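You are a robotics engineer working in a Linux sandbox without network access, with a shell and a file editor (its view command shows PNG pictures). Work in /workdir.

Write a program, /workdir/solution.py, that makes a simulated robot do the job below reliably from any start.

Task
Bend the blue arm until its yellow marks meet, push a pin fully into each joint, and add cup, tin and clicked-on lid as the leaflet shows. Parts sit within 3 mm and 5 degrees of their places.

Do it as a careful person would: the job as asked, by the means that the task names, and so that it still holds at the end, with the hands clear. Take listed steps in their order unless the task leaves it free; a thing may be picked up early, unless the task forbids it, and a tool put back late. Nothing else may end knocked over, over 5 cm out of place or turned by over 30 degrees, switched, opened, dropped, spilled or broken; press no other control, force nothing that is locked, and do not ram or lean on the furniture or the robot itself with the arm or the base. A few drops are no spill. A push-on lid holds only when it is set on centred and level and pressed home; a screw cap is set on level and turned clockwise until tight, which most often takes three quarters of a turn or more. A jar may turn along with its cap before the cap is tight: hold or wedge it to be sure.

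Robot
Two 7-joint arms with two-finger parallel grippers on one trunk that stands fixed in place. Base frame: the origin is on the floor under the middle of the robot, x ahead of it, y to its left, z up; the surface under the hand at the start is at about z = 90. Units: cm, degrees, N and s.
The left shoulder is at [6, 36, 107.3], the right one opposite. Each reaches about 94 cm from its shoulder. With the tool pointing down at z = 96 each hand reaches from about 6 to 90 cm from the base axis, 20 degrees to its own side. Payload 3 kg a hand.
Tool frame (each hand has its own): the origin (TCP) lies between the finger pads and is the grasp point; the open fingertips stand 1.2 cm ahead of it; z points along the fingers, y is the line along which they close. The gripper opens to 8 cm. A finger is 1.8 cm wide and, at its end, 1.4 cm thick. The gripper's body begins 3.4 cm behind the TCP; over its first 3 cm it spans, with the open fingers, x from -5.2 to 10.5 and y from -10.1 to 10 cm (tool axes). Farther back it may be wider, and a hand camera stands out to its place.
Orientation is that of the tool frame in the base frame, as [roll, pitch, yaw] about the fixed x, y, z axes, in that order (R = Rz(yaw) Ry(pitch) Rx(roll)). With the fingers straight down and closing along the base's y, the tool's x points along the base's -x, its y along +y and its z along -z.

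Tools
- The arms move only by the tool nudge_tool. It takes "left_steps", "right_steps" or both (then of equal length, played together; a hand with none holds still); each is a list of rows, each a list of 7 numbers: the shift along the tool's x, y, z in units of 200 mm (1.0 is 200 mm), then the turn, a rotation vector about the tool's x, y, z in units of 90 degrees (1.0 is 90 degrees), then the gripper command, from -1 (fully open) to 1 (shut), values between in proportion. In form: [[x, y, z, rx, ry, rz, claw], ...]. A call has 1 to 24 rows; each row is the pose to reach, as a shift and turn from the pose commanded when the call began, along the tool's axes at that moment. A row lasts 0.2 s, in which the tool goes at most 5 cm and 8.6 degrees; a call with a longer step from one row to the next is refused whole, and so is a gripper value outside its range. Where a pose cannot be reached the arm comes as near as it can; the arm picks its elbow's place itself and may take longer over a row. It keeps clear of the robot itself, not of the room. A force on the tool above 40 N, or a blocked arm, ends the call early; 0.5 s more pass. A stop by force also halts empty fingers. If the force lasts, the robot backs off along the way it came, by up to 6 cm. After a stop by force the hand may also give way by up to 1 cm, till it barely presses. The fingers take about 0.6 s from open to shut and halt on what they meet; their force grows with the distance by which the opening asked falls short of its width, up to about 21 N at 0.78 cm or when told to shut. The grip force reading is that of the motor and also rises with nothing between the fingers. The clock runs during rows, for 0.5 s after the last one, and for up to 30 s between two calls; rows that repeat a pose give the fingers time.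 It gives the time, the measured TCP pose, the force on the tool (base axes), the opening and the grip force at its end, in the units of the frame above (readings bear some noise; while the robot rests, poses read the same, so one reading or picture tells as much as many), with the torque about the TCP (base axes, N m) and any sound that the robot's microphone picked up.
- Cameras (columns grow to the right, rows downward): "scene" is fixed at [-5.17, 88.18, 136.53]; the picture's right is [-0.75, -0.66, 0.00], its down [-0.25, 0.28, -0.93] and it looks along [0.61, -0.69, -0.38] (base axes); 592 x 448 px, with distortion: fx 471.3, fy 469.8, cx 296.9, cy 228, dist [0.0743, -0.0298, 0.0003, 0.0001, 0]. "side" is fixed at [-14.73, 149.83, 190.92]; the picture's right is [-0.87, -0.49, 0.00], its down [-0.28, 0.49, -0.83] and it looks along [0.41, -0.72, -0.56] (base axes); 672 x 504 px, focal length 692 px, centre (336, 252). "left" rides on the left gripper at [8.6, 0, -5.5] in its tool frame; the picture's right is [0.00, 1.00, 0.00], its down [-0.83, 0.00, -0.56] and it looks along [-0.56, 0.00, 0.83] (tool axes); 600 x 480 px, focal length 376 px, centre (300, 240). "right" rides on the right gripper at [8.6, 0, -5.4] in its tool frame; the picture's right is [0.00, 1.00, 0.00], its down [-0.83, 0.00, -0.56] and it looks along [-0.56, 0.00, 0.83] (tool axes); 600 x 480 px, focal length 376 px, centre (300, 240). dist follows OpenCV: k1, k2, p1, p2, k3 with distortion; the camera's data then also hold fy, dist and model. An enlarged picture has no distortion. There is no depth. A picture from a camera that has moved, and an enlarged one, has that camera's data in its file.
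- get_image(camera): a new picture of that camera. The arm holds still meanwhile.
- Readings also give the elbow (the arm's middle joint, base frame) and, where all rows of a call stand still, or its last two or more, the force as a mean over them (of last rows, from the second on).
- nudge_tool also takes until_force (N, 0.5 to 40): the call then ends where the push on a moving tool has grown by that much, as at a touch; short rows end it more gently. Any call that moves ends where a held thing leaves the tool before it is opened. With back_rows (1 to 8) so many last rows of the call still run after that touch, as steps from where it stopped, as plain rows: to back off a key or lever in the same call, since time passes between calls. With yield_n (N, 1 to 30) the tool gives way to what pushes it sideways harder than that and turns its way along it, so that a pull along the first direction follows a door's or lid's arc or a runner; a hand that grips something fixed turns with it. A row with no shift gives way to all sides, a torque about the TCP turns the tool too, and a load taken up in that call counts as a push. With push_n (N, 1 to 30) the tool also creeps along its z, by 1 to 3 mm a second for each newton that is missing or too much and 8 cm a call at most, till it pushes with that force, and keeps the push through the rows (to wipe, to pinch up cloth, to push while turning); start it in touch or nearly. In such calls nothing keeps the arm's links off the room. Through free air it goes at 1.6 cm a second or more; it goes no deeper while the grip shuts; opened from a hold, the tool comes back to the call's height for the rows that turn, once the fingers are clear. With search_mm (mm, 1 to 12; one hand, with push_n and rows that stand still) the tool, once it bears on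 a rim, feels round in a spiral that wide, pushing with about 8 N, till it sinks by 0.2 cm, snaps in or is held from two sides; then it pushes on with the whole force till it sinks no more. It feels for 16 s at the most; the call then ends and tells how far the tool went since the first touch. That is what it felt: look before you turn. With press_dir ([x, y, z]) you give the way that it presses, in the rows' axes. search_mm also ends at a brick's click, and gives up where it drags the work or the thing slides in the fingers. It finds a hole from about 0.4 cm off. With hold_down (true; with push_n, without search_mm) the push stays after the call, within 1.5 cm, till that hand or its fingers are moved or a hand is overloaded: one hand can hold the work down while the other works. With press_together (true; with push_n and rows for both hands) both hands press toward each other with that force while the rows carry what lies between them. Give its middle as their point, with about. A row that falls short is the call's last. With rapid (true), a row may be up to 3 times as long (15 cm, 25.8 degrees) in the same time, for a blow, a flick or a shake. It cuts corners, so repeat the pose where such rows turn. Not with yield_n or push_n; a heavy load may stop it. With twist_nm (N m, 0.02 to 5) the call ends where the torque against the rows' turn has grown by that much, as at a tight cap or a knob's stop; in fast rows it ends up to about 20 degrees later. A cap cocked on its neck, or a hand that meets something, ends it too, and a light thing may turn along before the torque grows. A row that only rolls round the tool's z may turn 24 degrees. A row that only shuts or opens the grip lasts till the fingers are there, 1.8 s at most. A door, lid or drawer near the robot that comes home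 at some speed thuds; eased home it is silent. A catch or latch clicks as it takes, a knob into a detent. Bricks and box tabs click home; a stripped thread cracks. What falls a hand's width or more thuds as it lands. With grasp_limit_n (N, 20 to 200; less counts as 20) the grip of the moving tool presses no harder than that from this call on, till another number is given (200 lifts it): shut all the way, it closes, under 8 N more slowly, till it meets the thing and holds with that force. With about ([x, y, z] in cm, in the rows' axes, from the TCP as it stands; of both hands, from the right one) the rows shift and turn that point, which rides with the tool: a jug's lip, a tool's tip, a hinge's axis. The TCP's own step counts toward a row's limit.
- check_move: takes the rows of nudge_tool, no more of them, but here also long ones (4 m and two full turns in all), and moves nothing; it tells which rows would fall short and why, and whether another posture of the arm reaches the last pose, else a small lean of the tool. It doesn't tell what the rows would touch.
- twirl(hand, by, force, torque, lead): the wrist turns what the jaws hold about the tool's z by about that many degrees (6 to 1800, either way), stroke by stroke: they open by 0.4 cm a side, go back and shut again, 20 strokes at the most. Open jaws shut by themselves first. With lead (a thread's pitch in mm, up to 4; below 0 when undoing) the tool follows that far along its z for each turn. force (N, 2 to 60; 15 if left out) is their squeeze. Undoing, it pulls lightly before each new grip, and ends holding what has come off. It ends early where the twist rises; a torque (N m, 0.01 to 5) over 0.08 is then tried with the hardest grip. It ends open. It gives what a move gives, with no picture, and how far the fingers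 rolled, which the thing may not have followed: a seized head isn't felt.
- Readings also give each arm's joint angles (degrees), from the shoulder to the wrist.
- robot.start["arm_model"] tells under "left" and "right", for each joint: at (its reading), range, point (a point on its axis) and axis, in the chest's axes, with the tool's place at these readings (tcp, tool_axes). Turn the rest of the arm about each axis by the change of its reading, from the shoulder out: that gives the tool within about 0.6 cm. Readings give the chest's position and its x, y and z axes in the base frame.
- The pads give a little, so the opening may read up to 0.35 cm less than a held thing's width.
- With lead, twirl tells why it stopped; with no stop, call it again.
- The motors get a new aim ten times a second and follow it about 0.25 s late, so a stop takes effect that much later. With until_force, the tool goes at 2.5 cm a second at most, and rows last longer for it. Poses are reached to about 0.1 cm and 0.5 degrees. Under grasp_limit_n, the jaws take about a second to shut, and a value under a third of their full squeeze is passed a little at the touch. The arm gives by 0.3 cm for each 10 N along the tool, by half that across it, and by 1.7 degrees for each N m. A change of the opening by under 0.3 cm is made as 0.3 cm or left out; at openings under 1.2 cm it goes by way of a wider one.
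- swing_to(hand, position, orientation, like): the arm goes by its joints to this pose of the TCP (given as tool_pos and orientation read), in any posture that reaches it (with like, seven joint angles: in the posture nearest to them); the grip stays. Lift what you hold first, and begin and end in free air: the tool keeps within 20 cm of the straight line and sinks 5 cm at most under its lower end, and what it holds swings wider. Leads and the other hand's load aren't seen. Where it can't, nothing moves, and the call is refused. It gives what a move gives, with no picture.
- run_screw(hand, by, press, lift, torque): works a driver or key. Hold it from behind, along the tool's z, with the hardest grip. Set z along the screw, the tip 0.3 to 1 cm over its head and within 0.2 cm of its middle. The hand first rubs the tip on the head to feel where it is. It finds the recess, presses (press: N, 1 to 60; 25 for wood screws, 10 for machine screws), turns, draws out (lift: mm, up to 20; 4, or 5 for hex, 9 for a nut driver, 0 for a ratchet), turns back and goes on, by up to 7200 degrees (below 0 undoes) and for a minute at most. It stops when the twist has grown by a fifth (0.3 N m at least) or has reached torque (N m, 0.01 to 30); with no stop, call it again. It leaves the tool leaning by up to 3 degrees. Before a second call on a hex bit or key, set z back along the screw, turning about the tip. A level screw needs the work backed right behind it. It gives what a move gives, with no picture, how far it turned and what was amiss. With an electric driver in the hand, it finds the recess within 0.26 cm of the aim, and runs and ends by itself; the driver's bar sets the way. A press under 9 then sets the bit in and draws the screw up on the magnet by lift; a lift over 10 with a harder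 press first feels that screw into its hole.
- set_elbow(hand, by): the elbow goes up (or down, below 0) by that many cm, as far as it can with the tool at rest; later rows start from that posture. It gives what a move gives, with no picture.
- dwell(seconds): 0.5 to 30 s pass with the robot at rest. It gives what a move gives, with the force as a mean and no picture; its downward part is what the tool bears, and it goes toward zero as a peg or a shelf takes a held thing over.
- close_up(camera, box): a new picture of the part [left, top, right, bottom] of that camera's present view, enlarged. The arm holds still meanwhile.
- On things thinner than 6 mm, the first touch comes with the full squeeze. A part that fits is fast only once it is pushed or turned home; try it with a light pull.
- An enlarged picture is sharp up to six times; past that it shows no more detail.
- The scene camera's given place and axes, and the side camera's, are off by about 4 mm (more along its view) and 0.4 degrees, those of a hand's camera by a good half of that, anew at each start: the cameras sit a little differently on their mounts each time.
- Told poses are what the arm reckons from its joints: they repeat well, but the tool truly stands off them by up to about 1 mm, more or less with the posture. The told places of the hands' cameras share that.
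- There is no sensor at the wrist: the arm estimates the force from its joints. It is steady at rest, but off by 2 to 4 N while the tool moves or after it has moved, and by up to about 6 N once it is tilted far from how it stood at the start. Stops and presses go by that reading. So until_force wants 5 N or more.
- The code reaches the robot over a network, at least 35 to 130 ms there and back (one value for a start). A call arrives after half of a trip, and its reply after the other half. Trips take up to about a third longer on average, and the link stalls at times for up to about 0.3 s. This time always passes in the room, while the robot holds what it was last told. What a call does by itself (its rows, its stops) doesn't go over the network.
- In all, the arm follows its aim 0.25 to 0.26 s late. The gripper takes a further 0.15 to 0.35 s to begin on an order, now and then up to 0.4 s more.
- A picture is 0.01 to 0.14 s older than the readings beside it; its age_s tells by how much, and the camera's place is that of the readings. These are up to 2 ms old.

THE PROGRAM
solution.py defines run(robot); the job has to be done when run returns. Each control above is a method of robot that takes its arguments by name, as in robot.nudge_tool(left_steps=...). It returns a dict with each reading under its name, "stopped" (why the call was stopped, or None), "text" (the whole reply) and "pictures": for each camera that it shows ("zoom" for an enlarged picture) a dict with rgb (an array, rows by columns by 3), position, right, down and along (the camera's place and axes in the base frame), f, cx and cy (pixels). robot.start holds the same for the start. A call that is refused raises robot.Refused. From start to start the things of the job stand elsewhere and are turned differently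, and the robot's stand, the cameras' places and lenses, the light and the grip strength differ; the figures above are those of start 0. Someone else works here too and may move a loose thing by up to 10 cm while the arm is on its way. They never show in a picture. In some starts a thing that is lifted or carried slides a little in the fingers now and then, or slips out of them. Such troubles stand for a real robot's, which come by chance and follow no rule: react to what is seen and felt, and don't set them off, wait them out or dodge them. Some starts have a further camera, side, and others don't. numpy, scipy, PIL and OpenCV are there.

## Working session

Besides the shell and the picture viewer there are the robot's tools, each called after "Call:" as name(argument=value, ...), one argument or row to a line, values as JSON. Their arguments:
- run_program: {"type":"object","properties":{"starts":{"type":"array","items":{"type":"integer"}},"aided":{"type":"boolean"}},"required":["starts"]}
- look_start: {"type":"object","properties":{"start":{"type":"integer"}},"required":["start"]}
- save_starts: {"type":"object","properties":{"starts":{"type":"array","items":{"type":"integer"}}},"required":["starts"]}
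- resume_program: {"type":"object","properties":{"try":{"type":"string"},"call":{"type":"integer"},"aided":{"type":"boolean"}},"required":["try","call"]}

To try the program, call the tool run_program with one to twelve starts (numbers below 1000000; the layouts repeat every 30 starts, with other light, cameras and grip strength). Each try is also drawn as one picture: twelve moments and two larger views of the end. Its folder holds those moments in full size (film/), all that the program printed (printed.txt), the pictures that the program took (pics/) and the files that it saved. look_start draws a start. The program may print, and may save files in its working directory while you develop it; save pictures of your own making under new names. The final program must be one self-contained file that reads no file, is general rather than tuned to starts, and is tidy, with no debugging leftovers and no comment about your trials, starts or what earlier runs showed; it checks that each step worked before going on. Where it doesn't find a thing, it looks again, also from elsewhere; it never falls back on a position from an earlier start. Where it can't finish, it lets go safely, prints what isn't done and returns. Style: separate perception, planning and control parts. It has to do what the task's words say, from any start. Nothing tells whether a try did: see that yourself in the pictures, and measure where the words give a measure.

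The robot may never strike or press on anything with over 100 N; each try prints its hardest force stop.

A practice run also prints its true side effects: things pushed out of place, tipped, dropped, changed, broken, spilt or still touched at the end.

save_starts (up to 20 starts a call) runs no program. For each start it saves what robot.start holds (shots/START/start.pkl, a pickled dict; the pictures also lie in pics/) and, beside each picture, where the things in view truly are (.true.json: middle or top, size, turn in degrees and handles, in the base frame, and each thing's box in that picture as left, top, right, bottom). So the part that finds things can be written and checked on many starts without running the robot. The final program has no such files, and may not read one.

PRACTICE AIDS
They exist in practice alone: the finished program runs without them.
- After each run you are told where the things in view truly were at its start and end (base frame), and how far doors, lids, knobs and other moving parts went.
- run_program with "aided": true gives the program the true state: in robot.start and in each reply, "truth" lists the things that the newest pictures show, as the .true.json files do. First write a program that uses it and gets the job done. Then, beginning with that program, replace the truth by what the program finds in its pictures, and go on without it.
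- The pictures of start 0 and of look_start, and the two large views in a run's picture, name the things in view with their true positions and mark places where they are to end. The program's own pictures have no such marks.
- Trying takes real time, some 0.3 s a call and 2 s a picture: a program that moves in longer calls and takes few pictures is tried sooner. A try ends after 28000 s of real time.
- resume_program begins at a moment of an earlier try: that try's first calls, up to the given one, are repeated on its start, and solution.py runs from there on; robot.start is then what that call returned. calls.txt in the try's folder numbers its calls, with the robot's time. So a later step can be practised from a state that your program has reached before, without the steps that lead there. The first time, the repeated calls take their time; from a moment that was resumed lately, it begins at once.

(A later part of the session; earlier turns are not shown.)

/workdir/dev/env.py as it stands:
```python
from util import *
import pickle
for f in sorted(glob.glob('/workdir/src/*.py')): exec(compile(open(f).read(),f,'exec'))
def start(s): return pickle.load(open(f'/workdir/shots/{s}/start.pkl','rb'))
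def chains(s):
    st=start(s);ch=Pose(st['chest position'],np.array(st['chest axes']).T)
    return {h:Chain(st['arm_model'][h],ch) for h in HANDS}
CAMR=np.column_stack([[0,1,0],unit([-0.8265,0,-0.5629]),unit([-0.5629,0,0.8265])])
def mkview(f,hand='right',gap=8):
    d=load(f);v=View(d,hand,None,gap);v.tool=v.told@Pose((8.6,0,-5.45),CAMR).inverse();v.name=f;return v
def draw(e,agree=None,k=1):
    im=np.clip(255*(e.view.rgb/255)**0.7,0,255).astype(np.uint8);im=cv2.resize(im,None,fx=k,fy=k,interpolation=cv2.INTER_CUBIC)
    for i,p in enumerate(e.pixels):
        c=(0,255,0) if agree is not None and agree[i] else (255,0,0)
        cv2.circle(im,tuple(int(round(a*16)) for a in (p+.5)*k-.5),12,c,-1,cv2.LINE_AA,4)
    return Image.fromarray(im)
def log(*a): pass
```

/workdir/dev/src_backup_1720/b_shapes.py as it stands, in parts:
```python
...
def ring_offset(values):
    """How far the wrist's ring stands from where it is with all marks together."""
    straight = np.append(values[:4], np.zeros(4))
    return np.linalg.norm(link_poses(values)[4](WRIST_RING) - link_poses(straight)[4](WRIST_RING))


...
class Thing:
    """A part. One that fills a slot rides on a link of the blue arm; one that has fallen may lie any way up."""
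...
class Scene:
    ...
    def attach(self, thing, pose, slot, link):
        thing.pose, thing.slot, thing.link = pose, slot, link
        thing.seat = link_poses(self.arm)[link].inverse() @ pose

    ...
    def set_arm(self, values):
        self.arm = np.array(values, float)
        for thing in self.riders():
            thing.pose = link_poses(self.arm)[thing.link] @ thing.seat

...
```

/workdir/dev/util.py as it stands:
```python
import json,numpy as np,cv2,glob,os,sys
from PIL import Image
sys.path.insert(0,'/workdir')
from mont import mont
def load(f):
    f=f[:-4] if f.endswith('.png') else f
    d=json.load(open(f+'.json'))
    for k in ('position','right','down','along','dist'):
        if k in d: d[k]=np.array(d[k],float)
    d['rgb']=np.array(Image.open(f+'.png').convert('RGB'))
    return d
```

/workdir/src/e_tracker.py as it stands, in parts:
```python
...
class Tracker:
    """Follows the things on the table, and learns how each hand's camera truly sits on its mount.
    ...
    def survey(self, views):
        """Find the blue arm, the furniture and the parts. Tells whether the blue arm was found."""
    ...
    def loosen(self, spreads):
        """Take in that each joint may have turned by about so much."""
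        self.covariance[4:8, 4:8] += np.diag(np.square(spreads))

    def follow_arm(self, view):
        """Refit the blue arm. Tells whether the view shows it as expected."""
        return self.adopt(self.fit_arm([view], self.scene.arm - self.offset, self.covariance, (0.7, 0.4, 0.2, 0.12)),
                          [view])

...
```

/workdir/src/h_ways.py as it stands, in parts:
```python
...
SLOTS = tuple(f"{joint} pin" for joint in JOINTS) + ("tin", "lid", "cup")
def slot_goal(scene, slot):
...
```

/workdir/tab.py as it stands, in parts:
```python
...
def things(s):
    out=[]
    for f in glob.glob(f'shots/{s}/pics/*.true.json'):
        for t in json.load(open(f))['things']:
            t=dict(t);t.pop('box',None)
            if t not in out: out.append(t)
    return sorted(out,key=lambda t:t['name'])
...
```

View /workdir/pics/s24.png

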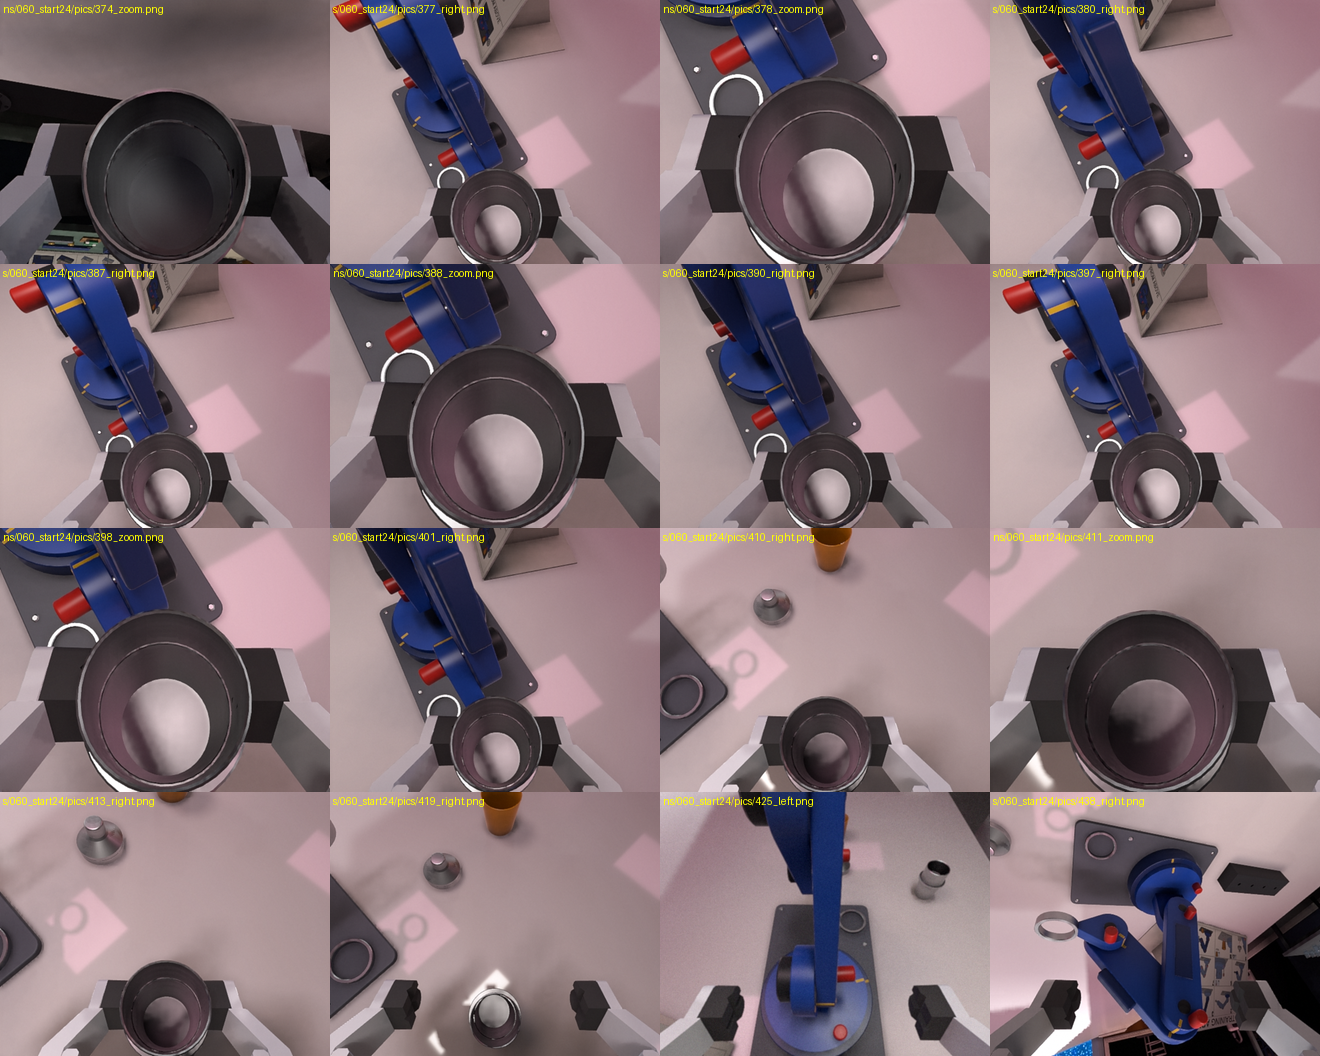

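Call:
run_program(
  starts=[27,28,29],
)

```text
start 27: the program ran to its end; ended at 900 s after 449 calls; force stops 0; side effects: none; picture: runs/061_start27/film.png
truly, at the start (base frame, cm): red locking pin middle [63.0, 23.9, 90.8], turned 39.0 degrees; red locking pin middle [42.4, -1.5, 90.8], turned 100.0 degrees; red locking pin middle [68.4, 35.0, 90.8], turned -164.0 degrees; red locking pin middle [52.8, 46.1, 90.8], turned 39.0 degrees; small shaker tin middle [33.2, -27.1, 93.5], turned 59.0 degrees; small orange cup middle [61.2, -32.3, 92.6], turned -83.0 degrees; small shaker lid middle [53.3, -22.8, 91.7], turned 108.0 degrees; pin holder middle [55.0, 31.0, 92.0], turned -90.0 degrees; blue turret middle [59.0, 8.8, 96.9], turned to 30.0 degrees (shut -45.0, open 60.0); blue upper arm middle [60.6, 2.4, 105.8], turned to 30.0 degrees (shut -30.0, open 45.0); blue forearm middle [69.1, -7.6, 108.7], turned to -60.0 degrees (shut -90.0, open 15.0); blue wrist middle [70.9, -15.6, 105.1], turned to 45.0 degrees (shut -45.0, open 75.0); leaflet middle [84.1, 35.3, 103.3], turned -86.0 degrees
truly, at the end (base frame, cm): red locking pin middle [57.1, -5.4, 106.9], turned -89.0 degrees; red locking pin middle [55.6, 13.2, 94.1], turned 56.0 degrees; red locking pin middle [57.1, 3.4, 118.2], turned -90.0 degrees; red locking pin middle [57.1, 8.8, 102.3], turned -92.0 degrees; small shaker tin middle [57.3, -12.0, 105.1], turned 75.0 degrees; small orange cup middle [52.8, -5.0, 93.4], turned -143.0 degrees; small shaker lid middle [57.3, -12.0, 109.5], turned 121.0 degrees
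truly, parts that move: blue turret turns from -45 (shut) to 60 (open) degrees: 30 at the start, -0.2 to 30 on the way, -0.2 at the end; blue upper arm turns from -30 (shut) to 45 (open) degrees: 30 at the start, -0.3 to 30.2 on the way, -0.1 at the end; blue forearm turns from -90 (shut) to 15 (open) degrees: -60 at the start, -60 to 4.5 on the way, -0.1 at the end; blue wrist turns from -45 (shut) to 75 (open) degrees: 45 at the start, -0.3 to 45 on the way, 0.1 at the end
Done.

start 28: the program ran to its end; ended at 859 s after 394 calls; force stops 0; side effects: none; picture: runs/061_start28/film.png
truly, at the start (base frame, cm): red locking pin middle [40.8, 17.2, 90.8], turned -137.0 degrees; red locking pin middle [62.3, 22.9, 91.0], turned 147.0 degrees; red locking pin middle [44.1, 37.5, 90.8], turned -163.0 degrees; red locking pin middle [46.6, 3.1, 90.8], turned -113.0 degrees; small shaker tin middle [59.4, -21.4, 93.5], turned 39.0 degrees; small orange cup middle [45.2, -15.7, 92.6], turned 122.0 degrees; small shaker lid middle [46.7, -34.5, 91.7], turned -92.0 degrees; blue wrist middle [70.9, -10.6, 105.1], turned to 45.0 degrees (shut -45.0, open 75.0); blue forearm middle [69.1, -2.6, 108.7], turned to -60.0 degrees (shut -90.0, open 15.0); pin holder middle [55.0, 36.0, 92.0], turned -90.0 degrees; blue upper arm middle [60.6, 7.4, 105.8], turned to 30.0 degrees (shut -30.0, open 45.0); blue turret middle [59.0, 13.8, 96.9], turned to 30.0 degrees (shut -45.0, open 60.0); leaflet middle [87.5, 32.0, 103.3], turned -71.0 degrees
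truly, at the end (base frame, cm): red locking pin middle [57.1, 13.8, 102.3], turned -91.0 degrees; red locking pin middle [57.2, -0.3, 106.9], turned -90.0 degrees; red locking pin middle [57.2, 8.3, 118.2], turned -92.0 degrees; red locking pin middle [55.6, 18.2, 94.1], turned 56.0 degrees; small shaker tin middle [57.4, -7.1, 105.0], turned 128.0 degrees; small orange cup middle [52.8, 0.0, 93.4], turned 3.0 degrees; small shaker lid middle [57.4, -7.1, 109.4], turned -49.0 degrees
truly, parts that move: blue wrist turns from -45 (shut) to 75 (open) degrees: 45 at the start, -0.6 to 45 on the way, -0.5 at the end; blue forearm turns from -90 (shut) to 15 (open) degrees: -60 at the start, -60 to 4.6 on the way, 0.1 at the end; blue upper arm turns from -30 (shut) to 45 (open) degrees: 30 at the start, -0.1 to 30.2 on the way, 0 at the end; blue turret turns from -45 (shut) to 60 (open) degrees: 30 at the start, -0.4 to 30 on the way, 0.3 at the end
Tin: the tin is not where it was.
Done.

start 29: the program ran to its end; ended at 841 s after 417 calls; force stops 0; side effects: none; picture: runs/061_start29/film.png
truly, at the start (base frame, cm): red locking pin middle [42.3, 35.4, 90.8], turned -96.0 degrees; red locking pin middle [53.4, 19.1, 91.0], turned -122.0 degrees; red locking pin middle [53.2, 44.2, 90.8], turned 38.0 degrees; red locking pin middle [52.9, 30.8, 90.8], turned 15.0 degrees; small shaker tin middle [63.6, -11.7, 93.5], turned 104.0 degrees; small orange cup middle [58.9, -22.0, 92.6], turned -90.0 degrees; small shaker lid middle [38.9, -11.3, 91.7], turned 46.0 degrees; blue wrist middle [75.9, -5.6, 105.1], turned to 45.0 degrees (shut -45.0, open 75.0); blue forearm middle [74.1, 2.4, 108.7], turned to -60.0 degrees (shut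 -90.0, open 15.0); blue upper arm middle [65.6, 12.4, 105.8], turned to 30.0 degrees (shut -30.0, open 45.0); pin holder middle [60.0, 41.0, 92.0], turned -90.0 degrees; blue turret middle [64.0, 18.8, 96.9], turned to 30.0 degrees (shut -45.0, open 60.0)
truly, at the end (base frame, cm): red locking pin middle [62.2, 13.3, 118.2], turned -91.0 degrees; red locking pin middle [60.6, 23.2, 94.1], turned 56.0 degrees; red locking pin middle [62.2, 4.6, 106.9], turned -88.0 degrees; red locking pin middle [62.1, 18.8, 102.4], turned -92.0 degrees; small shaker tin middle [62.4, -2.0, 105.0], turned 104.0 degrees; small orange cup middle [57.8, 5.0, 93.4], turned -134.0 degrees; small shaker lid middle [62.4, -2.0, 109.4], turned 58.0 degrees
truly, parts that move: blue wrist turns from -45 (shut) to 75 (open) degrees: 45 at the start, -0.4 to 45 on the way, -0 at the end; blue forearm turns from -90 (shut) to 15 (open) degrees: -60 at the start, -60 to 4.6 on the way, -0 at the end; blue upper arm turns from -30 (shut) to 45 (open) degrees: 30 at the start, -0.2 to 30.2 on the way, 0.1 at the end; blue turret turns from -45 (shut) to 60 (open) degrees: 30 at the start, 0.1 to 30.9 on the way, 0.3 at the end
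Turret pin: the pin slipped out of the fingers.
Done.
```

Call:
run_program(
  starts=[306,314,315,317,323],
)

```text
start 306: the program ran to its end; ended at 989 s after 446 calls; force stops 0; side effects: none; picture: runs/062_start306/film.png
truly, at the start (base frame, cm): red locking pin middle [44.0, 1.0, 90.8], turned -57.0 degrees; red locking pin middle [37.7, 16.7, 90.8], turned 137.0 degrees; red locking pin middle [73.6, -0.4, 90.8], turned 167.0 degrees; red locking pin middle [46.2, -10.3, 90.8], turned 42.0 degrees; small shaker tin middle [67.6, -49.0, 93.5], turned 66.0 degrees; small orange cup middle [50.4, -33.0, 92.6], turned -144.0 degrees; small shaker lid middle [71.6, -36.9, 91.7], turned -157.0 degrees; blue upper arm middle [65.6, -7.6, 105.8], turned to 30.0 degrees (shut -30.0, open 45.0); blue turret middle [64.0, -1.2, 96.9], turned to 30.0 degrees (shut -45.0, open 60.0); pin holder middle [60.0, 21.0, 92.0], turned -90.0 degrees; blue forearm middle [74.1, -17.6, 108.7], turned to -60.0 degrees (shut -90.0, open 15.0); leaflet middle [90.1, 20.7, 103.3], turned -82.0 degrees; blue wrist middle [75.9, -25.6, 105.1], turned to 45.0 degrees (shut -45.0, open 75.0)
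truly, at the end (base frame, cm): red locking pin middle [62.1, -1.2, 102.4], turned 89.0 degrees; red locking pin middle [60.6, 3.2, 94.1], turned 34.0 degrees; red locking pin middle [62.2, -15.4, 106.8], turned -90.0 degrees; red locking pin middle [62.2, -6.7, 118.2], turned -89.0 degrees; small shaker tin middle [62.5, -22.0, 104.9], turned 124.0 degrees; small orange cup middle [57.8, -14.9, 93.4], turned -115.0 degrees; small shaker lid middle [62.5, -22.1, 109.3], turned -142.0 degrees
truly, parts that move: blue upper arm turns from -30 (shut) to 45 (open) degrees: 30 at the start, -0.1 to 30.2 on the way, 0.2 at the end; blue turret turns from -45 (shut) to 60 (open) degrees: 30 at the start, -0.1 to 30.5 on the way, 0.1 at the end; blue forearm turns from -90 (shut) to 15 (open) degrees: -60 at the start, -60 to 4.6 on the way, 0.1 at the end; blue wrist turns from -45 (shut) to 75 (open) degrees: 45 at the start, 0.1 to 45.1 on the way, 0.1 at the end
Turret pin: the pin is not where it was.
Done.

start 314: the program ran to its end; ended at 1456 s after 517 calls; force stops 0; side effects: none; picture: runs/062_start314/film.png
truly, at the start (base frame, cm): red locking pin middle [41.0, 10.8, 90.8], turned 128.0 degrees; red locking pin middle [41.6, 4.4, 90.8], turned -120.0 degrees; red locking pin middle [48.6, 32.5, 90.8], turned -167.0 degrees; red locking pin middle [71.5, -7.6, 90.8], turned -140.0 degrees; small shaker tin middle [50.3, -47.5, 93.5], turned 75.0 degrees; small orange cup middle [47.6, -30.0, 92.6], turned 158.0 degrees; small shaker lid middle [41.8, -38.3, 91.7], turned -115.0 degrees; blue upper arm middle [60.6, -2.6, 105.8], turned to 30.0 degrees (shut -30.0, open 45.0); blue turret middle [59.0, 3.8, 96.9],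 turned to 30.0 degrees (shut -45.0, open 60.0); blue wrist middle [70.9, -20.6, 105.1], turned to 45.0 degrees (shut -45.0, open 75.0); blue forearm middle [69.1, -12.6, 108.7], turned to -60.0 degrees (shut -90.0, open 15.0); pin holder middle [55.0, 26.0, 92.0], turned -90.0 degrees; leaflet middle [87.9, 22.4, 103.3], turned -93.0 degrees
truly, at the end (base frame, cm): red locking pin middle [57.1, 3.8, 102.4], turned -91.0 degrees; red locking pin middle [55.6, 8.2, 94.1], turned 56.0 degrees; red locking pin middle [57.3, -10.3, 106.8], turned 91.0 degrees; red locking pin middle [57.2, -1.8, 118.2], turned -90.0 degrees; small shaker tin middle [57.5, -17.0, 104.7], turned 123.0 degrees; small orange cup middle [52.7, -10.0, 93.4], turned 38.0 degrees; small shaker lid middle [57.5, -17.1, 109.1], turned -71.0 degrees
truly, parts that move: blue upper arm turns from -30 (shut) to 45 (open) degrees: 30 at the start, 0.1 to 30 on the way, 0.3 at the end; blue turret turns from -45 (shut) to 60 (open) degrees: 30 at the start, -0.6 to 30 on the way, 0.5 at the end; blue wrist turns from -45 (shut) to 75 (open) degrees: 45 at the start, -0.2 to 45 on the way, 0.5 at the end; blue forearm turns from -90 (shut) to 15 (open) degrees: -60 at the start, -60 to 4.6 on the way, 0.5 at the end
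Shoulder pin: the pin slipped out of the fingers.
Done.

start 315: the program ran to its end; ended at 916 s after 441 calls; force stops 0; side effects: none; picture: runs/062_start315/film.png
truly, at the start (base frame, cm): red locking pin middle [71.7, 24.5, 90.8], turned -173.0 degrees; red locking pin middle [40.2, 34.3, 90.8], turned 22.0 degrees; red locking pin middle [47.9, 37.0, 90.8], turned 10.0 degrees; red locking pin middle [39.3, 11.4, 90.8], turned -120.0 degrees; small shaker tin middle [56.8, -15.8, 93.5], turned 58.0 degrees; small orange cup middle [57.3, -24.8, 92.6], turned 54.0 degrees; small shaker lid middle [43.0, -17.4, 91.7], turned 171.0 degrees; blue wrist middle [70.9, -5.6, 105.1], turned to 45.0 degrees (shut -45.0, open 75.0); blue forearm middle [69.1, 2.4, 108.7], turned to -60.0 degrees (shut -90.0, open 15.0); blue upper arm middle [60.6, 12.4, 105.8], turned to 30.0 degrees (shut -30.0, open 45.0); blue turret middle [59.0, 18.8, 96.9], turned to 30.0 degrees (shut -45.0, open 60.0); pin holder middle [55.0, 41.0, 92.0], turned -90.0 degrees; leaflet middle [87.0, 38.3, 103.3], turned -87.0 degrees
truly, at the end (base frame, cm): red locking pin middle [57.1, 4.6, 106.8], turned 83.0 degrees; red locking pin middle [57.1, 18.8, 102.4], turned -91.0 degrees; red locking pin middle [57.1, 13.3, 118.2], turned -90.0 degrees; red locking pin middle [55.6, 23.2, 94.1], turned 56.0 degrees; small shaker tin middle [57.3, -1.9, 104.9], turned 69.0 degrees; small orange cup middle [52.8, 5.0, 93.4], turned 84.0 degrees; small shaker lid middle [57.3, -2.0, 109.3], turned -176.0 degrees; pin holder middle [55.0, 41.0, 92.0], turned -90.0 degrees
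truly, parts that move: blue wrist turns from -45 (shut) to 75 (open) degrees: 45 at the start, 0.1 to 45.1 on the way, 0.2 at the end; blue forearm turns from -90 (shut) to 15 (open) degrees: -60 at the start, -60 to 4.6 on the way, 0.1 at the end; blue upper arm turns from -30 (shut) to 45 (open) degrees: 30 at the start, -0 to 30.1 on the way, 0.2 at the end; blue turret turns from -45 (shut) to 60 (open) degrees: 30 at the start, -0.2 to 30.6 on the way, -0.2 at the end
Done.

start 317: the program ran to its end; ended at 916 s after 423 calls; force stops 1, the hardest at 40 N; side effects: none; picture: runs/062_start317/film.png
truly, at the start (base frame, cm): red locking pin middle [42.3, 7.1, 90.8], turned -140.0 degrees; red locking pin middle [66.3, 12.4, 90.8], turned 5.0 degrees; red locking pin middle [65.2, 18.9, 90.8], turned -80.0 degrees; red locking pin middle [43.4, -2.4, 90.8], turned -159.0 degrees; small shaker tin middle [64.1, -50.8, 93.5], turned 128.0 degrees; small orange cup middle [57.9, -32.9, 92.6], turned -5.0 degrees; small shaker lid middle [38.5, -32.7, 91.7], turned -55.0 degrees; blue upper arm middle [60.6, -7.6, 105.8], turned to 30.0 degrees (shut -30.0, open 45.0); blue turret middle [59.0, -1.2, 96.9], turned to 30.0 degrees (shut -45.0, open 60.0); blue forearm middle [69.1, -17.6, 108.7], turned to -60.0 degrees (shut -90.0, open 15.0); blue wrist middle [70.9, -25.6, 105.1], turned to 45.0 degrees (shut -45.0, open 75.0); pin holder middle [55.0, 21.0, 92.0], turned -90.0 degrees; leaflet middle [83.3, 26.9, 103.3], turned -92.0 degrees
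truly, at the end (base frame, cm): red locking pin middle [55.6, 3.2, 94.1], turned 57.0 degrees; red locking pin middle [57.3, -15.4, 106.8], turned -89.0 degrees; red locking pin middle [57.2, -6.7, 118.2], turned -90.0 degrees; red locking pin middle [57.1, -1.2, 102.4], turned -90.0 degrees; small shaker tin middle [57.3, -22.1, 105.0], turned -179.0 degrees; small orange cup middle [52.7, -15.1, 93.4], turned -66.0 degrees; small shaker lid middle [57.3, -22.0, 109.4], turned -94.0 degrees
truly, parts that move: blue upper arm turns from -30 (shut) to 45 (open) degrees: 30 at the start, -0.1 to 30 on the way, 0.2 at the end; blue turret turns from -45 (shut) to 60 (open) degrees: 30 at the start, -0.2 to 30.1 on the way, 0.5 at the end; blue forearm turns from -90 (shut) to 15 (open) degrees: -60 at the start, -60 to 4.6 on the way, 0 at the end; blue wrist turns from -45 (shut) to 75 (open) degrees: 45 at the start, -0.9 to 45 on the way, -0.9 at the end
Wrist pin: the hand met something at the pin.
Done.

start 323: the program ran to its end; ended at 1018 s after 466 calls; force stops 0; side effects: none; picture: runs/062_start323/film.png
truly, at the start (base frame, cm): red locking pin middle [79.8, -28.6, 90.8], turned -127.0 degrees; red locking pin middle [68.6, -7.0, 90.8], turned -145.0 degrees; red locking pin middle [47.0, -8.7, 90.8], turned -126.0 degrees; red locking pin middle [46.1, -31.6, 90.8], turned -128.0 degrees; small shaker tin middle [68.5, -54.5, 93.5], turned -25.0 degrees; small orange cup middle [52.4, -71.2, 92.6], turned 129.0 degrees; small shaker lid middle [57.0, -63.0, 91.7], turned 77.0 degrees; pin holder middle [60.0, -4.0, 92.0], turned -90.0 degrees; blue upper arm middle [65.6, -32.6, 105.8], turned to 30.0 degrees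 (shut -30.0, open 45.0); blue turret middle [64.0, -26.2, 96.9], turned to 30.0 degrees (shut -45.0, open 60.0); blue forearm middle [74.1, -42.6, 108.7], turned to -60.0 degrees (shut -90.0, open 15.0); blue wrist middle [75.9, -50.6, 105.1], turned to 45.0 degrees (shut -45.0, open 75.0); leaflet middle [90.9, 0.3, 103.3], turned -86.0 degrees
truly, at the end (base frame, cm): red locking pin middle [62.2, -40.4, 106.8], turned -91.0 degrees; red locking pin middle [62.1, -31.8, 118.2], turned -91.0 degrees; red locking pin middle [60.6, -21.8, 94.1], turned 56.0 degrees; red locking pin middle [62.1, -26.2, 102.4], turned -91.0 degrees; small shaker tin middle [62.3, -47.0, 104.9], turned -32.0 degrees; small orange cup middle [57.8, -40.0, 93.4], turned 23.0 degrees; small shaker lid middle [62.3, -47.0, 109.3], turned 85.0 degrees; blue wrist middle [62.3, -41.8, 104.9], turned to -0.5 degrees (shut -45.0, open 75.0); blue forearm middle [64.6, -36.4, 111.0], turned to 0.1 degrees (shut -90.0, open 15.0); blue upper arm middle [62.2, -29.4, 108.2], turned to 0.2 degrees (shut -30.0, open 45.0)
truly, parts that move: blue upper arm turns from -30 (shut) to 45 (open) degrees: 30 at the start, -0.2 to 30.1 on the way, 0.2 at the end; blue turret turns from -45 (shut) to 60 (open) degrees: 30 at the start, -0.2 to 30.3 on the way, 0.1 at the end; blue forearm turns from -90 (shut) to 15 (open) degrees: -60 at the start, -60 to 4.6 on the way, 0.1 at the end; blue wrist turns from -45 (shut) to 75 (open) degrees: 45 at the start, -0.5 to 45.1 on the way, -0.5 at the end
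Cup: the cup slipped out of the fingers.
Cup: the way is no longer free.
Done.
```

View /workdir/start0/pics/000_side.png

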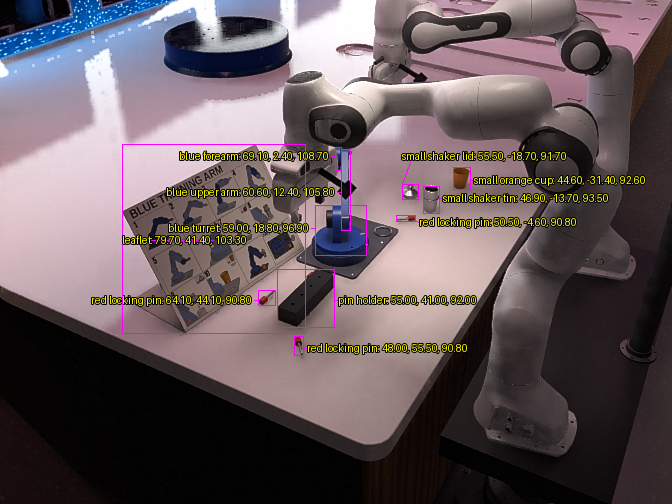

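View /workdir/runs/062_start314/film.png

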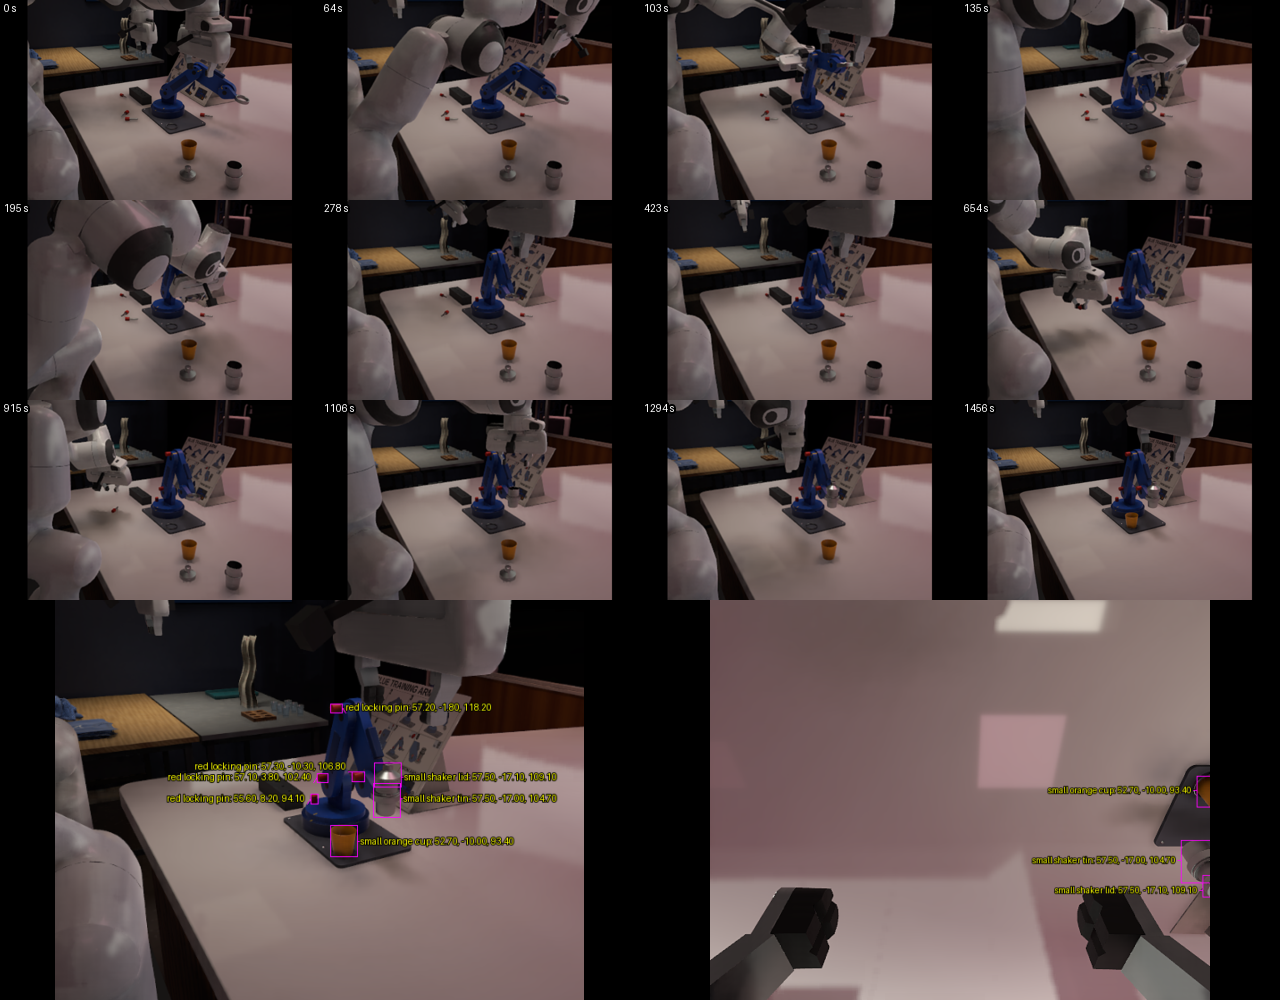

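```bash
cd /workdir; cp solution.py dev/solution_062.py; cp -r src dev/src_backup_1950; python3 - <<'E'
import json
d=json.load(open('shots/0/pics/000_side.true.json'))
for t in (d if isinstance(d,list) else d.get('things',d)): print(t)
print(d.keys() if isinstance(d,dict) else '')
E
tail -130 runs/062_start314/calls.txt | awk '{printf "%s %s %s | ", $1,$2,substr($4,1,5)}'
```

```text
{'name': 'red locking pin', 'centre': [48.0, 55.5, 90.8], 'size': [1.6, 1.6, 5.4], 'yaw': 44.0, 'tilt': 90, 'foot_top_z': [90.0, 91.6], 'box': [294, 336, 303, 355]}
{'name': 'red locking pin', 'centre': [64.1, 44.1, 90.8], 'size': [1.6, 1.6, 5.4], 'yaw': 178.0, 'tilt': 90, 'foot_top_z': [90.0, 91.6], 'box': [258, 290, 275, 305]}
{'name': 'red locking pin', 'centre': [59.4, 33.7, 90.8], 'size': [1.6, 1.6, 5.4], 'yaw': 0.0, 'tilt': 90, 'foot_top_z': [90.0, 91.6]}
{'name': 'red locking pin', 'centre': [50.5, -4.6, 90.8], 'size': [1.6, 1.6, 5.4], 'yaw': -49.0, 'tilt': 90, 'foot_top_z': [90.0, 91.6], 'box': [396, 215, 415, 221]}
{'name': 'small shaker tin', 'centre': [46.9, -13.7, 93.5], 'size': [4.7, 4.7, 7.0], 'yaw': -75.0, 'tilt': 0, 'foot_top_z': [90.0, 97.0], 'box': [423, 186, 439, 213]}
{'name': 'small orange cup', 'centre': [44.6, -31.4, 92.6], 'size': [5.1, 5.0, 5.2], 'yaw': 42.0, 'tilt': 0, 'foot_top_z': [90.0, 95.2], 'box': [453, 167, 470, 189]}
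{'name': 'small shaker lid', 'centre': [55.5, -18.7, 91.7], 'size': [4.7, 4.7, 3.4], 'yaw': 108.0, 'tilt': 0, 'foot_top_z': [90.0, 93.4], 'box': [402, 184, 418, 199]}
{'name': 'blue wrist', 'centre': [70.9, -5.6, 105.1], 'moves': 'turns', 'axis': [0.87, 0.5, 0.0], 'pivot': [71.4, -3.8, 105.5], 'now': 45.0, 'shut_open': [-45.0, 75.0]}
{'name': 'blue forearm', 'centre': [69.1, 2.4, 108.7], 'moves': 'turns', 'axis': [0.87, 0.5, 0.0], 'pivot': [65.0, 7.2, 111.4], 'now': -60.0, 'shut_open': [-90.0, 15.0], 'box': [335, 147, 341, 170]}
{'name': 'pin holder', 'centre': [55.0, 41.0, 92.0], 'size': [17.0, 5.0, 4.0], 'yaw': -90.0, 'tilt': 0, 'foot_top_z': [90.0, 94.0], 'box': [277, 269, 334, 327]}
{'name': 'blue upper arm', 'centre': [60.6, 12.4, 105.8], 'moves': 'turns', 'axis': [0.87, 0.5, 0.0], 'pivot': [58.5, 18.5, 100.5], 'now': 30.0, 'shut_open': [-30.0, 45.0], 'box': [341, 149, 350, 230]}
{'name': 'blue turret', 'centre': [59.0, 18.8, 96.9], 'moves': 'turns', 'axis': [0.0, 0.0, 1.0], 'pivot': [58.5, 18.5, 93.8], 'now': 30.0, 'shut_open': [-45.0, 60.0], 'box': [315, 205, 366, 255]}
{'name': 'leaflet', 'centre': [79.7, 41.4, 103.3], 'size': [42.0, 19.3, 26.5], 'yaw': -98.0, 'tilt': 0, 'foot_top_z': [90.0, 116.5], 'box': [122, 144, 305, 333]}
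dict_keys(['time_s', 'things'])
388 1233.0 get_i | 389 1237.8 swing | 390 1239.8 swing | 391 1240.9 swing | 392 1241.0 get_i | 393 1243.0 nudge | 394 1244.4 nudge | 395 1247.0 nudge | 396 1249.0 nudge | 397 1250.2 nudge | 398 1251.8 nudge | 399 1253.5 nudge | 400 1255.8 swing | 401 1258.3 swing | 402 1259.5 nudge | 403 1259.6 get_i | 404 1265.2 swing | 405 1266.5 swing | 406 1267.8 swing | 407 1269.2 swing | 408 1269.2 get_i | 409 1271.6 nudge | 410 1273.0 nudge | 411 1275.4 nudge | 412 1277.0 nudge | 413 1278.0 nudge | 414 1278.9 nudge | 415 1280.5 nudge | 416 1282.2 nudge | 417 1284.0 swing | 418 1285.4 swing | 419 1286.7 swing | 420 1288.0 swing | 421 1289.6 nudge | 422 1289.7 get_i | 423 1294.1 swing | 424 1295.5 swing | 425 1297.3 swing | 426 1297.3 get_i | 427 1299.8 nudge | 428 1301.4 nudge | 429 1303.7 nudge | 430 1305.5 nudge | 431 1306.5 nudge | 432 1307.5 nudge | 433 1309.0 nudge | 434 1310.6 nudge | 435 1312.7 swing | 436 1314.2 swing | 437 1315.7 swing | 438 1317.3 nudge | 439 1317.4 get_i | 440 1322.4 swing | 441 1324.1 swing | 442 1325.5 swing | 443 1327.0 swing | 444 1327.0 get_i | 445 1329.5 nudge | 446 1333.7 nudge | 447 1333.8 get_i | 448 1337.0 nudge | 449 1339.2 nudge | 450 1342.2 nudge | 451 1342.3 get_i | 452 1343.1 close | 453 1349.6 swing | 454 1352.1 swing | 455 1353.8 swing | 456 1355.6 swing | 457 1357.2 swing | 458 1358.6 swing | 459 1361.0 swing | 460 1362.5 swing | 461 1362.5 get_i | 462 1363.2 close | 463 1370.3 nudge | 464 1370.3 get_i | 465 1371.8 nudge | 466 1374.5 nudge | 467 1376.1 nudge | 468 1378.5 nudge | 469 1380.9 swing | 470 1382.5 swing | 471 1383.8 swing | 472 1385.2 nudge | 473 1385.3 get_i | 474 1388.9 swing | 475 1390.2 swing | 476 1391.6 swing | 477 1393.6 swing | 478 1394.9 swing | 479 1396.2 swing | 480 1396.3 get_i | 481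 1398.8 nudge | 482 1401.2 nudge | 483 1402.7 nudge | 484 1403.7 nudge | 485 1404.7 nudge | 486 1405.7 nudge | 487 1406.7 nudge | 488 1408.2 nudge | 489 1409.9 nudge | 490 1411.9 swing | 491 1413.3 swing | 492 1414.8 swing | 493 1416.9 swing | 494 1418.7 swing | 495 1418.8 get_i | 496 1422.8 swing | 497 1424.2 swing | 498 1426.2 swing | 499 1427.5 swing | 500 1428.8 swing | 501 1428.9 get_i | 502 1431.2 nudge | 503 1433.8 nudge | 504 1436.1 nudge | 505 1437.1 nudge | 506 1438.1 nudge | 507 1439.1 nudge | 508 1440.0 nudge | 509 1441.6 nudge | 510 1443.2 nudge | 511 1445.2 swing | 512 1446.6 swing | 513 1447.9 swing | 514 1449.3 swing | 515 1451.1 swing | 516 1451.2 get_i | 517 1455.6 swing | 
```

```bash
cd /workdir; cat dev/log.py; for d in runs/059_start19 runs/059_start23; do echo == $d; awk '/heard: snap/{f=1} f' $d/log.txt | grep "^bend\|^  look\|^  turned\|^pick" | cut -c1-200; done
```

```text
def log(*items):
    def f(x):
        if isinstance(x, np.ndarray): return "[" + " ".join(f"{v:.2f}" if abs(x).max() < 130 and len(x) != 7 else f"{v:.0f}" for v in x) + "]"
        if isinstance(x, (float, np.floating)): return f"{x:.2f}"
        if isinstance(x, (list, tuple)): return "(" + " ".join(f(v) for v in x) + ")"
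        return str(x)
    with open("log.txt", "a") as out: out.write(" ".join(f(x) for x in items) + "\n")


def truth(readings, thing, tool):
    best = None
    for t in readings.get("truth") or []:
        if t["name"].endswith(thing.kind):
            c = np.array(t["centre"], float)
            if np.linalg.norm(c - thing.middle) < 6:
                R = spin(Z * t["yaw"]) @ spin(X * t["tilt"])
                best = (tool.inverse()(c), t["yaw"], t["tilt"], "model mid", tool.inverse()(thing.pose(Z * {"pin": 1.8, "tin": 3.5, "lid": 1.7, "cup": 2.6}[thing.kind])))
    return best


def truth_arm(readings):
    T = {t["name"]: t.get("now") for t in readings.get("truth") or []}
    return [T.get("blue " + k, "-") for k in ("turret", "upper arm", "forearm", "wrist")] if T else ""


def dump(job, name):
    import pickle
    sc = job.scene
    pickle.dump(dict(arm=sc.arm, things=[(t.kind, t.pose.p, t.pose.R, t.slot, t.link, t.sure, t.fallen) for t in sc.things], furniture={k: (p.p, p.R) for k, (_, p) in sc.furniture.items()},
                     joints={n: h.joints for n, h in job.mover.hands.items()}), open(name, "wb"))
== runs/059_start19
  look True [63.55 13.55 90.07 0.09 0.75 4.06 3.98 3.47] 9 9 9 7 7 9 3 8 9 4 6 744 () (0.80 4.20 3.90 3.70)
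bend 1 left [2 5 -3 116 70 78 62] 0.98 2
  look True [63.52 13.61 90.00 0.09 0.77 4.02 4.00 3.52] 8 7 5 9 - 6 8 - - - - 273 () (0.80 4.20 3.90 3.70)
  turned -3.82 [0.10 -2.50 -2.70] [-0.02 0.06 0.22]
  look True [63.55 13.55 90.08 0.09 0.68 0.22 3.69 3.29] 9 9 9 6 8 7 4 7 9 3 7 741 () (0.70 0.30 3.60 3.40)
bend 2 right [13 10 2 103 64 66 76] 1.51 3
  look False [63.55 13.55 90.08 0.09 0.68 0.22 3.69 3.29] 9 9 2 7 3 8 4 - - - 4 366 () (0.70 0.30 3.60 3.40)
  turned -3.76 [-1.50 0.90 -0.10] [-0.02 -0.00 0.05]
  look True [63.57 13.54 90.07 0.09 0.74 0.19 -0.24 3.03] 9 9 9 6 8 9 4 7 3 3 6 707 () (0.80 0.20 -0.20 3.10)
bend 3 right [-17 24 16 116 86 89 41] 4.06 4
  look True [63.47 13.60 90.07 0.10 0.80 0.15 -0.20 3.00] 8 - 4 8 5 - - - - 7 8 333 () (0.80 0.20 -0.20 3.10)
  turned -3.25 [3.00 -0.10 1.50] [0.02 -0.05 0.00]
  look True [63.54 13.54 90.06 0.10 0.60 0.31 -0.30 -0.75] 9 9 9 7 7 9 7 8 9 3 6 734 () (0.70 0.30 -0.30 -0.40)
bend 0 right [-14 14 40 92 26 65 -75] 2.44 3
  look False [63.54 13.54 90.06 0.10 0.60 0.31 -0.30 -0.75] 8 8 4 6 - 9 8 8 9 - 9 262 () (0.70 0.30 -0.30 -0.40)
  turned -0.69 [2.70 -0.80 0.60] [-0.03 -0.04 0.04]
  look True [63.55 13.56 90.04 0.10 -0.62 0.21 -0.06 -0.13] 9 9 8 7 8 9 9 7 9 7 7 754 () (-0.70 0.20 -0.20 0.30)
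bend 0 right [-25 16 53 94 21 62 -72] 2.42 3
  look False [63.55 13.56 90.04 0.10 -0.62 0.21 -0.06 -0.13] 8 8 6 4 - 9 9 9 9 - 7 251 () (-0.70 0.20 -0.20 0.30)
  turned 0.71 [-1.80 -0.30 2.50] [0.02 0.05 0.03]
  look True [63.54 13.56 90.05 0.10 0.39 0.28 0.06 0.03] 9 9 8 7 8 9 8 9 9 8 7 770 () (0.30 0.20 -0.00 0.40)
pick cup [46.57 -19.23 90.00] right [-51 -64 80 134 22 69 83] 3.72 [-0.66 -0.00 -0.75] 5.00 (105 1)
  look False [63.54 13.56 90.05 0.10 0.39 0.28 0.06 0.03] - - - - - - - - - - - 0 () (0.30 0.20 -0.00 0.40)
  look False [63.54 13.56 90.05 0.10 0.39 0.28 0.06 0.03] - - - - - - - - - - - 0 () (0.30 0.20 -0.00 0.40)
  look False [63.54 13.56 90.05 0.10 0.39 0.28 0.06 0.03] - - - - - - - - - - - 0 () (0.30 0.20 -0.00 0.40)
  look True [63.55 13.50 90.08 0.10 0.21 0.19 -0.02 0.01] 9 9 - - 8 - - - - - - 167 () (0.30 0.20 -0.00 0.40)
  look True [63.54 13.53 90.09 0.10 0.23 0.20 -0.02 0.05] 9 8 - - - - - - - - - 101 () (0.30 0.20 -0.00 0.40)
  look True [63.55 13.56 90.04 0.10 0.32 0.22 0.07 0.11] 9 9 9 7 8 8 9 9 9 8 7 8 812 () (0.30 0.20 -0.00 0.40)
== runs/059_start23
  look True [63.54 -26.45 89.98 0.00 0.43 3.97 3.66 4.39] 8 8 9 6 7 9 6 9 6 1 5 671 () (0.40 4.10 3.70 3.60)
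bend 1 right [67 29 -43 92 -40 97 -62] 0.94 2
  look True [63.53 -26.52 90.02 0.00 0.36 3.95 3.64 4.33] 8 6 9 9 - 5 7 - 1 - - 328 () (0.40 4.10 3.70 3.60)
  turned -3.93 [-4.30 -6.50 0.50] [-0.01 0.08 0.28]
  look True [63.54 -26.47 89.99 0.00 0.40 0.22 3.49 4.29] 9 9 9 6 7 9 5 9 5 3 6 697 () (0.30 0.20 3.50 3.40)
bend 2 right [98 -43 -102 92 16 85 82] 1.51 3
  look False [63.54 -26.47 89.99 0.00 0.40 0.22 3.49 4.29] 9 9 9 3 7 2 - - 2 - 4 376 () (0.30 0.20 3.50 3.40)
  turned -3.50 [1.20 3.50 -1.40] [-0.05 -0.05 0.11]
  look True [63.56 -26.46 89.99 0.00 0.52 0.10 -0.32 3.81] 9 9 9 5 6 8 6 5 6 2 6 662 () (0.50 0.10 -0.20 3.10)
bend 3 right [-34 62 -7 52 74 139 57] 4.93 4
  look True [63.47 -26.41 90.08 0.01 0.58 0.05 -0.33 3.69] 9 - 4 2 6 - - - - 6 8 301 () (0.50 0.10 -0.20 3.10)
  turned -3.56 [-0.50 0.70 3.20] [-0.00 -0.06 0.02]
  look True [63.54 -26.46 90.01 0.01 0.42 0.14 -0.06 -0.27] 9 9 9 6 7 9 5 8 9 1 4 690 () (0.40 0.20 -0.10 -0.40)
pick cup [52.51 -71.36 90.00] right [-22 -4 -19 136 61 28 -92] 3.65 [-0.66 -0.00 -0.75] 5.00 (180 1)
  look False [63.54 -26.46 90.01 0.01 0.42 0.14 -0.06 -0.27] - - - - - - - - - - - 0 () (- 0.20 -0.10 -0.40)
  look False [63.54 -26.46 90.01 0.01 0.42 0.14 -0.06 -0.27] - - - - - - - - - - - 0 () (- 0.20 -0.10 -0.40)
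  look False [63.54 -26.46 90.01 0.01 0.42 0.14 -0.06 -0.27] - - - - - - - - - - - 0 () (- 0.20 -0.10 -0.40)
  look True [63.52 -26.45 90.01 0.02 0.21 0.01 -0.12 -0.43] 8 8 - - - - - - - - - 133 () (0.40 0.20 -0.10 -0.40)
  look True [63.51 -26.42 90.06 0.02 0.20 0.01 -0.12 -0.43] 8 8 - - - - - - - - - 90 () (0.40 0.20 -0.10 -0.40)
  look True [63.54 -26.45 89.99 0.02 0.32 0.18 -0.13 -0.39] 9 9 8 5 7 7 9 5 8 9 1 5 705 () (0.40 0.20 -0.10 -0.40)
```

```bash
cd /workdir/dev; cat > fin1.py <<'E'
from env import *
import os
np.set_printoptions(linewidth=200,suppress=True,precision=2)
d=sys.argv[1];first=int(sys.argv[2])
al=[f for f in sorted(os.listdir(d+'/pics')) if f.endswith(('left.png','right.png')) and not f.startswith('000')]
views=[mkview(d+'/pics/'+f,f[4:-4]) for f in al[:6]]
tr=Tracker();tr.survey(views);sc=tr.scene
sc.things=[];sc.set_arm(np.append(sc.arm[:4],(0,2,2,2)))
for s in SLOTS[:6]:
    g=slot_goal(sc,s);p=Thing(s.split()[-1],g.pose);sc.things.append(p);sc.attach(p,g.pose,s,g.link)
for f in al:
    if int(f[:3])<first: continue
    v=mkview(d+'/pics/'+f,f[4:-4])
    if v.told.p[2]<115 or v.told.p[0]>sc.arm[0]-18: continue
    tr.loosen((1,2,2,2));ok=tr.follow_arm(v);tr.loosen((1,1,1,1));ok=tr.follow_arm(v)
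    print(f,ok,tr.last.count,sc.arm,'%.2f'%ring_offset(sc.arm),v.told.p.round())
E
python3 fin1.py /workdir/runs/062_start314 400; python3 fin1.py /workdir/runs/062_start306 370;python3 fin1.py /workdir/runs/060_start24 520
```

```text
402_right.png False 573 [58.6   3.37 90.01 -0.1   0.    2.    2.    2.  ] 1.47 [ 34. -16. 121.]
423_right.png True 682 [58.7   3.44 90.16 -0.1   0.65  0.1   3.76  3.46] 1.58 [ 34. -16. 121.]
439_right.png False 517 [58.7   3.44 90.16 -0.1   0.65  0.1   3.76  3.46] 1.58 [ 34. -16. 121.]
454_right.png False 523 [58.7   3.44 90.16 -0.1   0.65  0.1   3.76  3.46] 1.58 [ 34. -16. 121.]
473_right.png False 557 [58.7   3.44 90.16 -0.1   0.65  0.1   3.76  3.46] 1.58 [ 34. -16. 121.]
491_right.png False 540 [58.7   3.44 90.16 -0.1   0.65  0.1   3.76  3.46] 1.58 [ 33. -16. 121.]
526_right.png False 530 [58.7   3.44 90.16 -0.1   0.65  0.1   3.76  3.46] 1.58 [ 34. -16. 121.]
548_right.png False 536 [58.7   3.44 90.16 -0.1   0.65  0.1   3.76  3.46] 1.58 [ 34. -16. 121.]
570_right.png False 542 [58.7   3.44 90.16 -0.1   0.65  0.1   3.76  3.46] 1.58 [ 34. -16. 121.]
374_right.png False 539 [63.52 -1.65 89.96 -0.08  0.    2.    2.    2.  ] 1.47 [ 39. -21. 121.]
409_right.png True 634 [63.58 -1.63 89.98 -0.06  0.56  3.99  3.95 -4.07] 1.98 [ 39. -21. 121.]
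430_right.png True 709 [63.6  -1.65 90.   -0.05  0.16  0.11  3.7   2.69] 1.47 [ 39. -21. 121.]
446_right.png False 548 [63.6  -1.65 90.   -0.05  0.16  0.11  3.7   2.69] 1.47 [ 39. -21. 121.]
463_right.png False 562 [63.6  -1.65 90.   -0.05  0.16  0.11  3.7   2.69] 1.47 [ 39. -21. 121.]
496_right.png False 535 [63.6  -1.65 90.   -0.05  0.16  0.11  3.7   2.69] 1.47 [ 39. -21. 121.]
533_right.png True 596 [58.72 13.42 89.96 -0.07  0.81  3.72  3.97 -2.44] 2.09 [ 34.  -6. 121.]
552_right.png True 732 [58.73 13.41 89.96 -0.08  0.34  0.02  3.66  3.28] 1.50 [ 34.  -6. 121.]
568_right.png False 531 [58.73 13.41 89.96 -0.08  0.34  0.02  3.66  3.28] 1.50 [ 34.  -6. 121.]
584_right.png False 541 [58.73 13.41 89.96 -0.08  0.34  0.02  3.66  3.28] 1.50 [ 34.  -6. 121.]
604_right.png False 561 [58.73 13.41 89.96 -0.08  0.34  0.02  3.66  3.28] 1.50 [ 33.  -5. 121.]
623_right.png False 570 [58.73 13.41 89.96 -0.08  0.34  0.02  3.66  3.28] 1.50 [ 33.  -5. 121.]
643_right.png False 553 [58.73 13.41 89.96 -0.08  0.34  0.02  3.66  3.28] 1.50 [ 33.  -5. 121.]
659_right.png False 560 [58.73 13.41 89.96 -0.08  0.34  0.02  3.66  3.28] 1.50 [ 34.  -5. 121.]
703_left.png False 521 [58.73 13.41 89.96 -0.08  0.34  0.02  3.66  3.28] 1.50 [ 33.  -5. 121.]
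```

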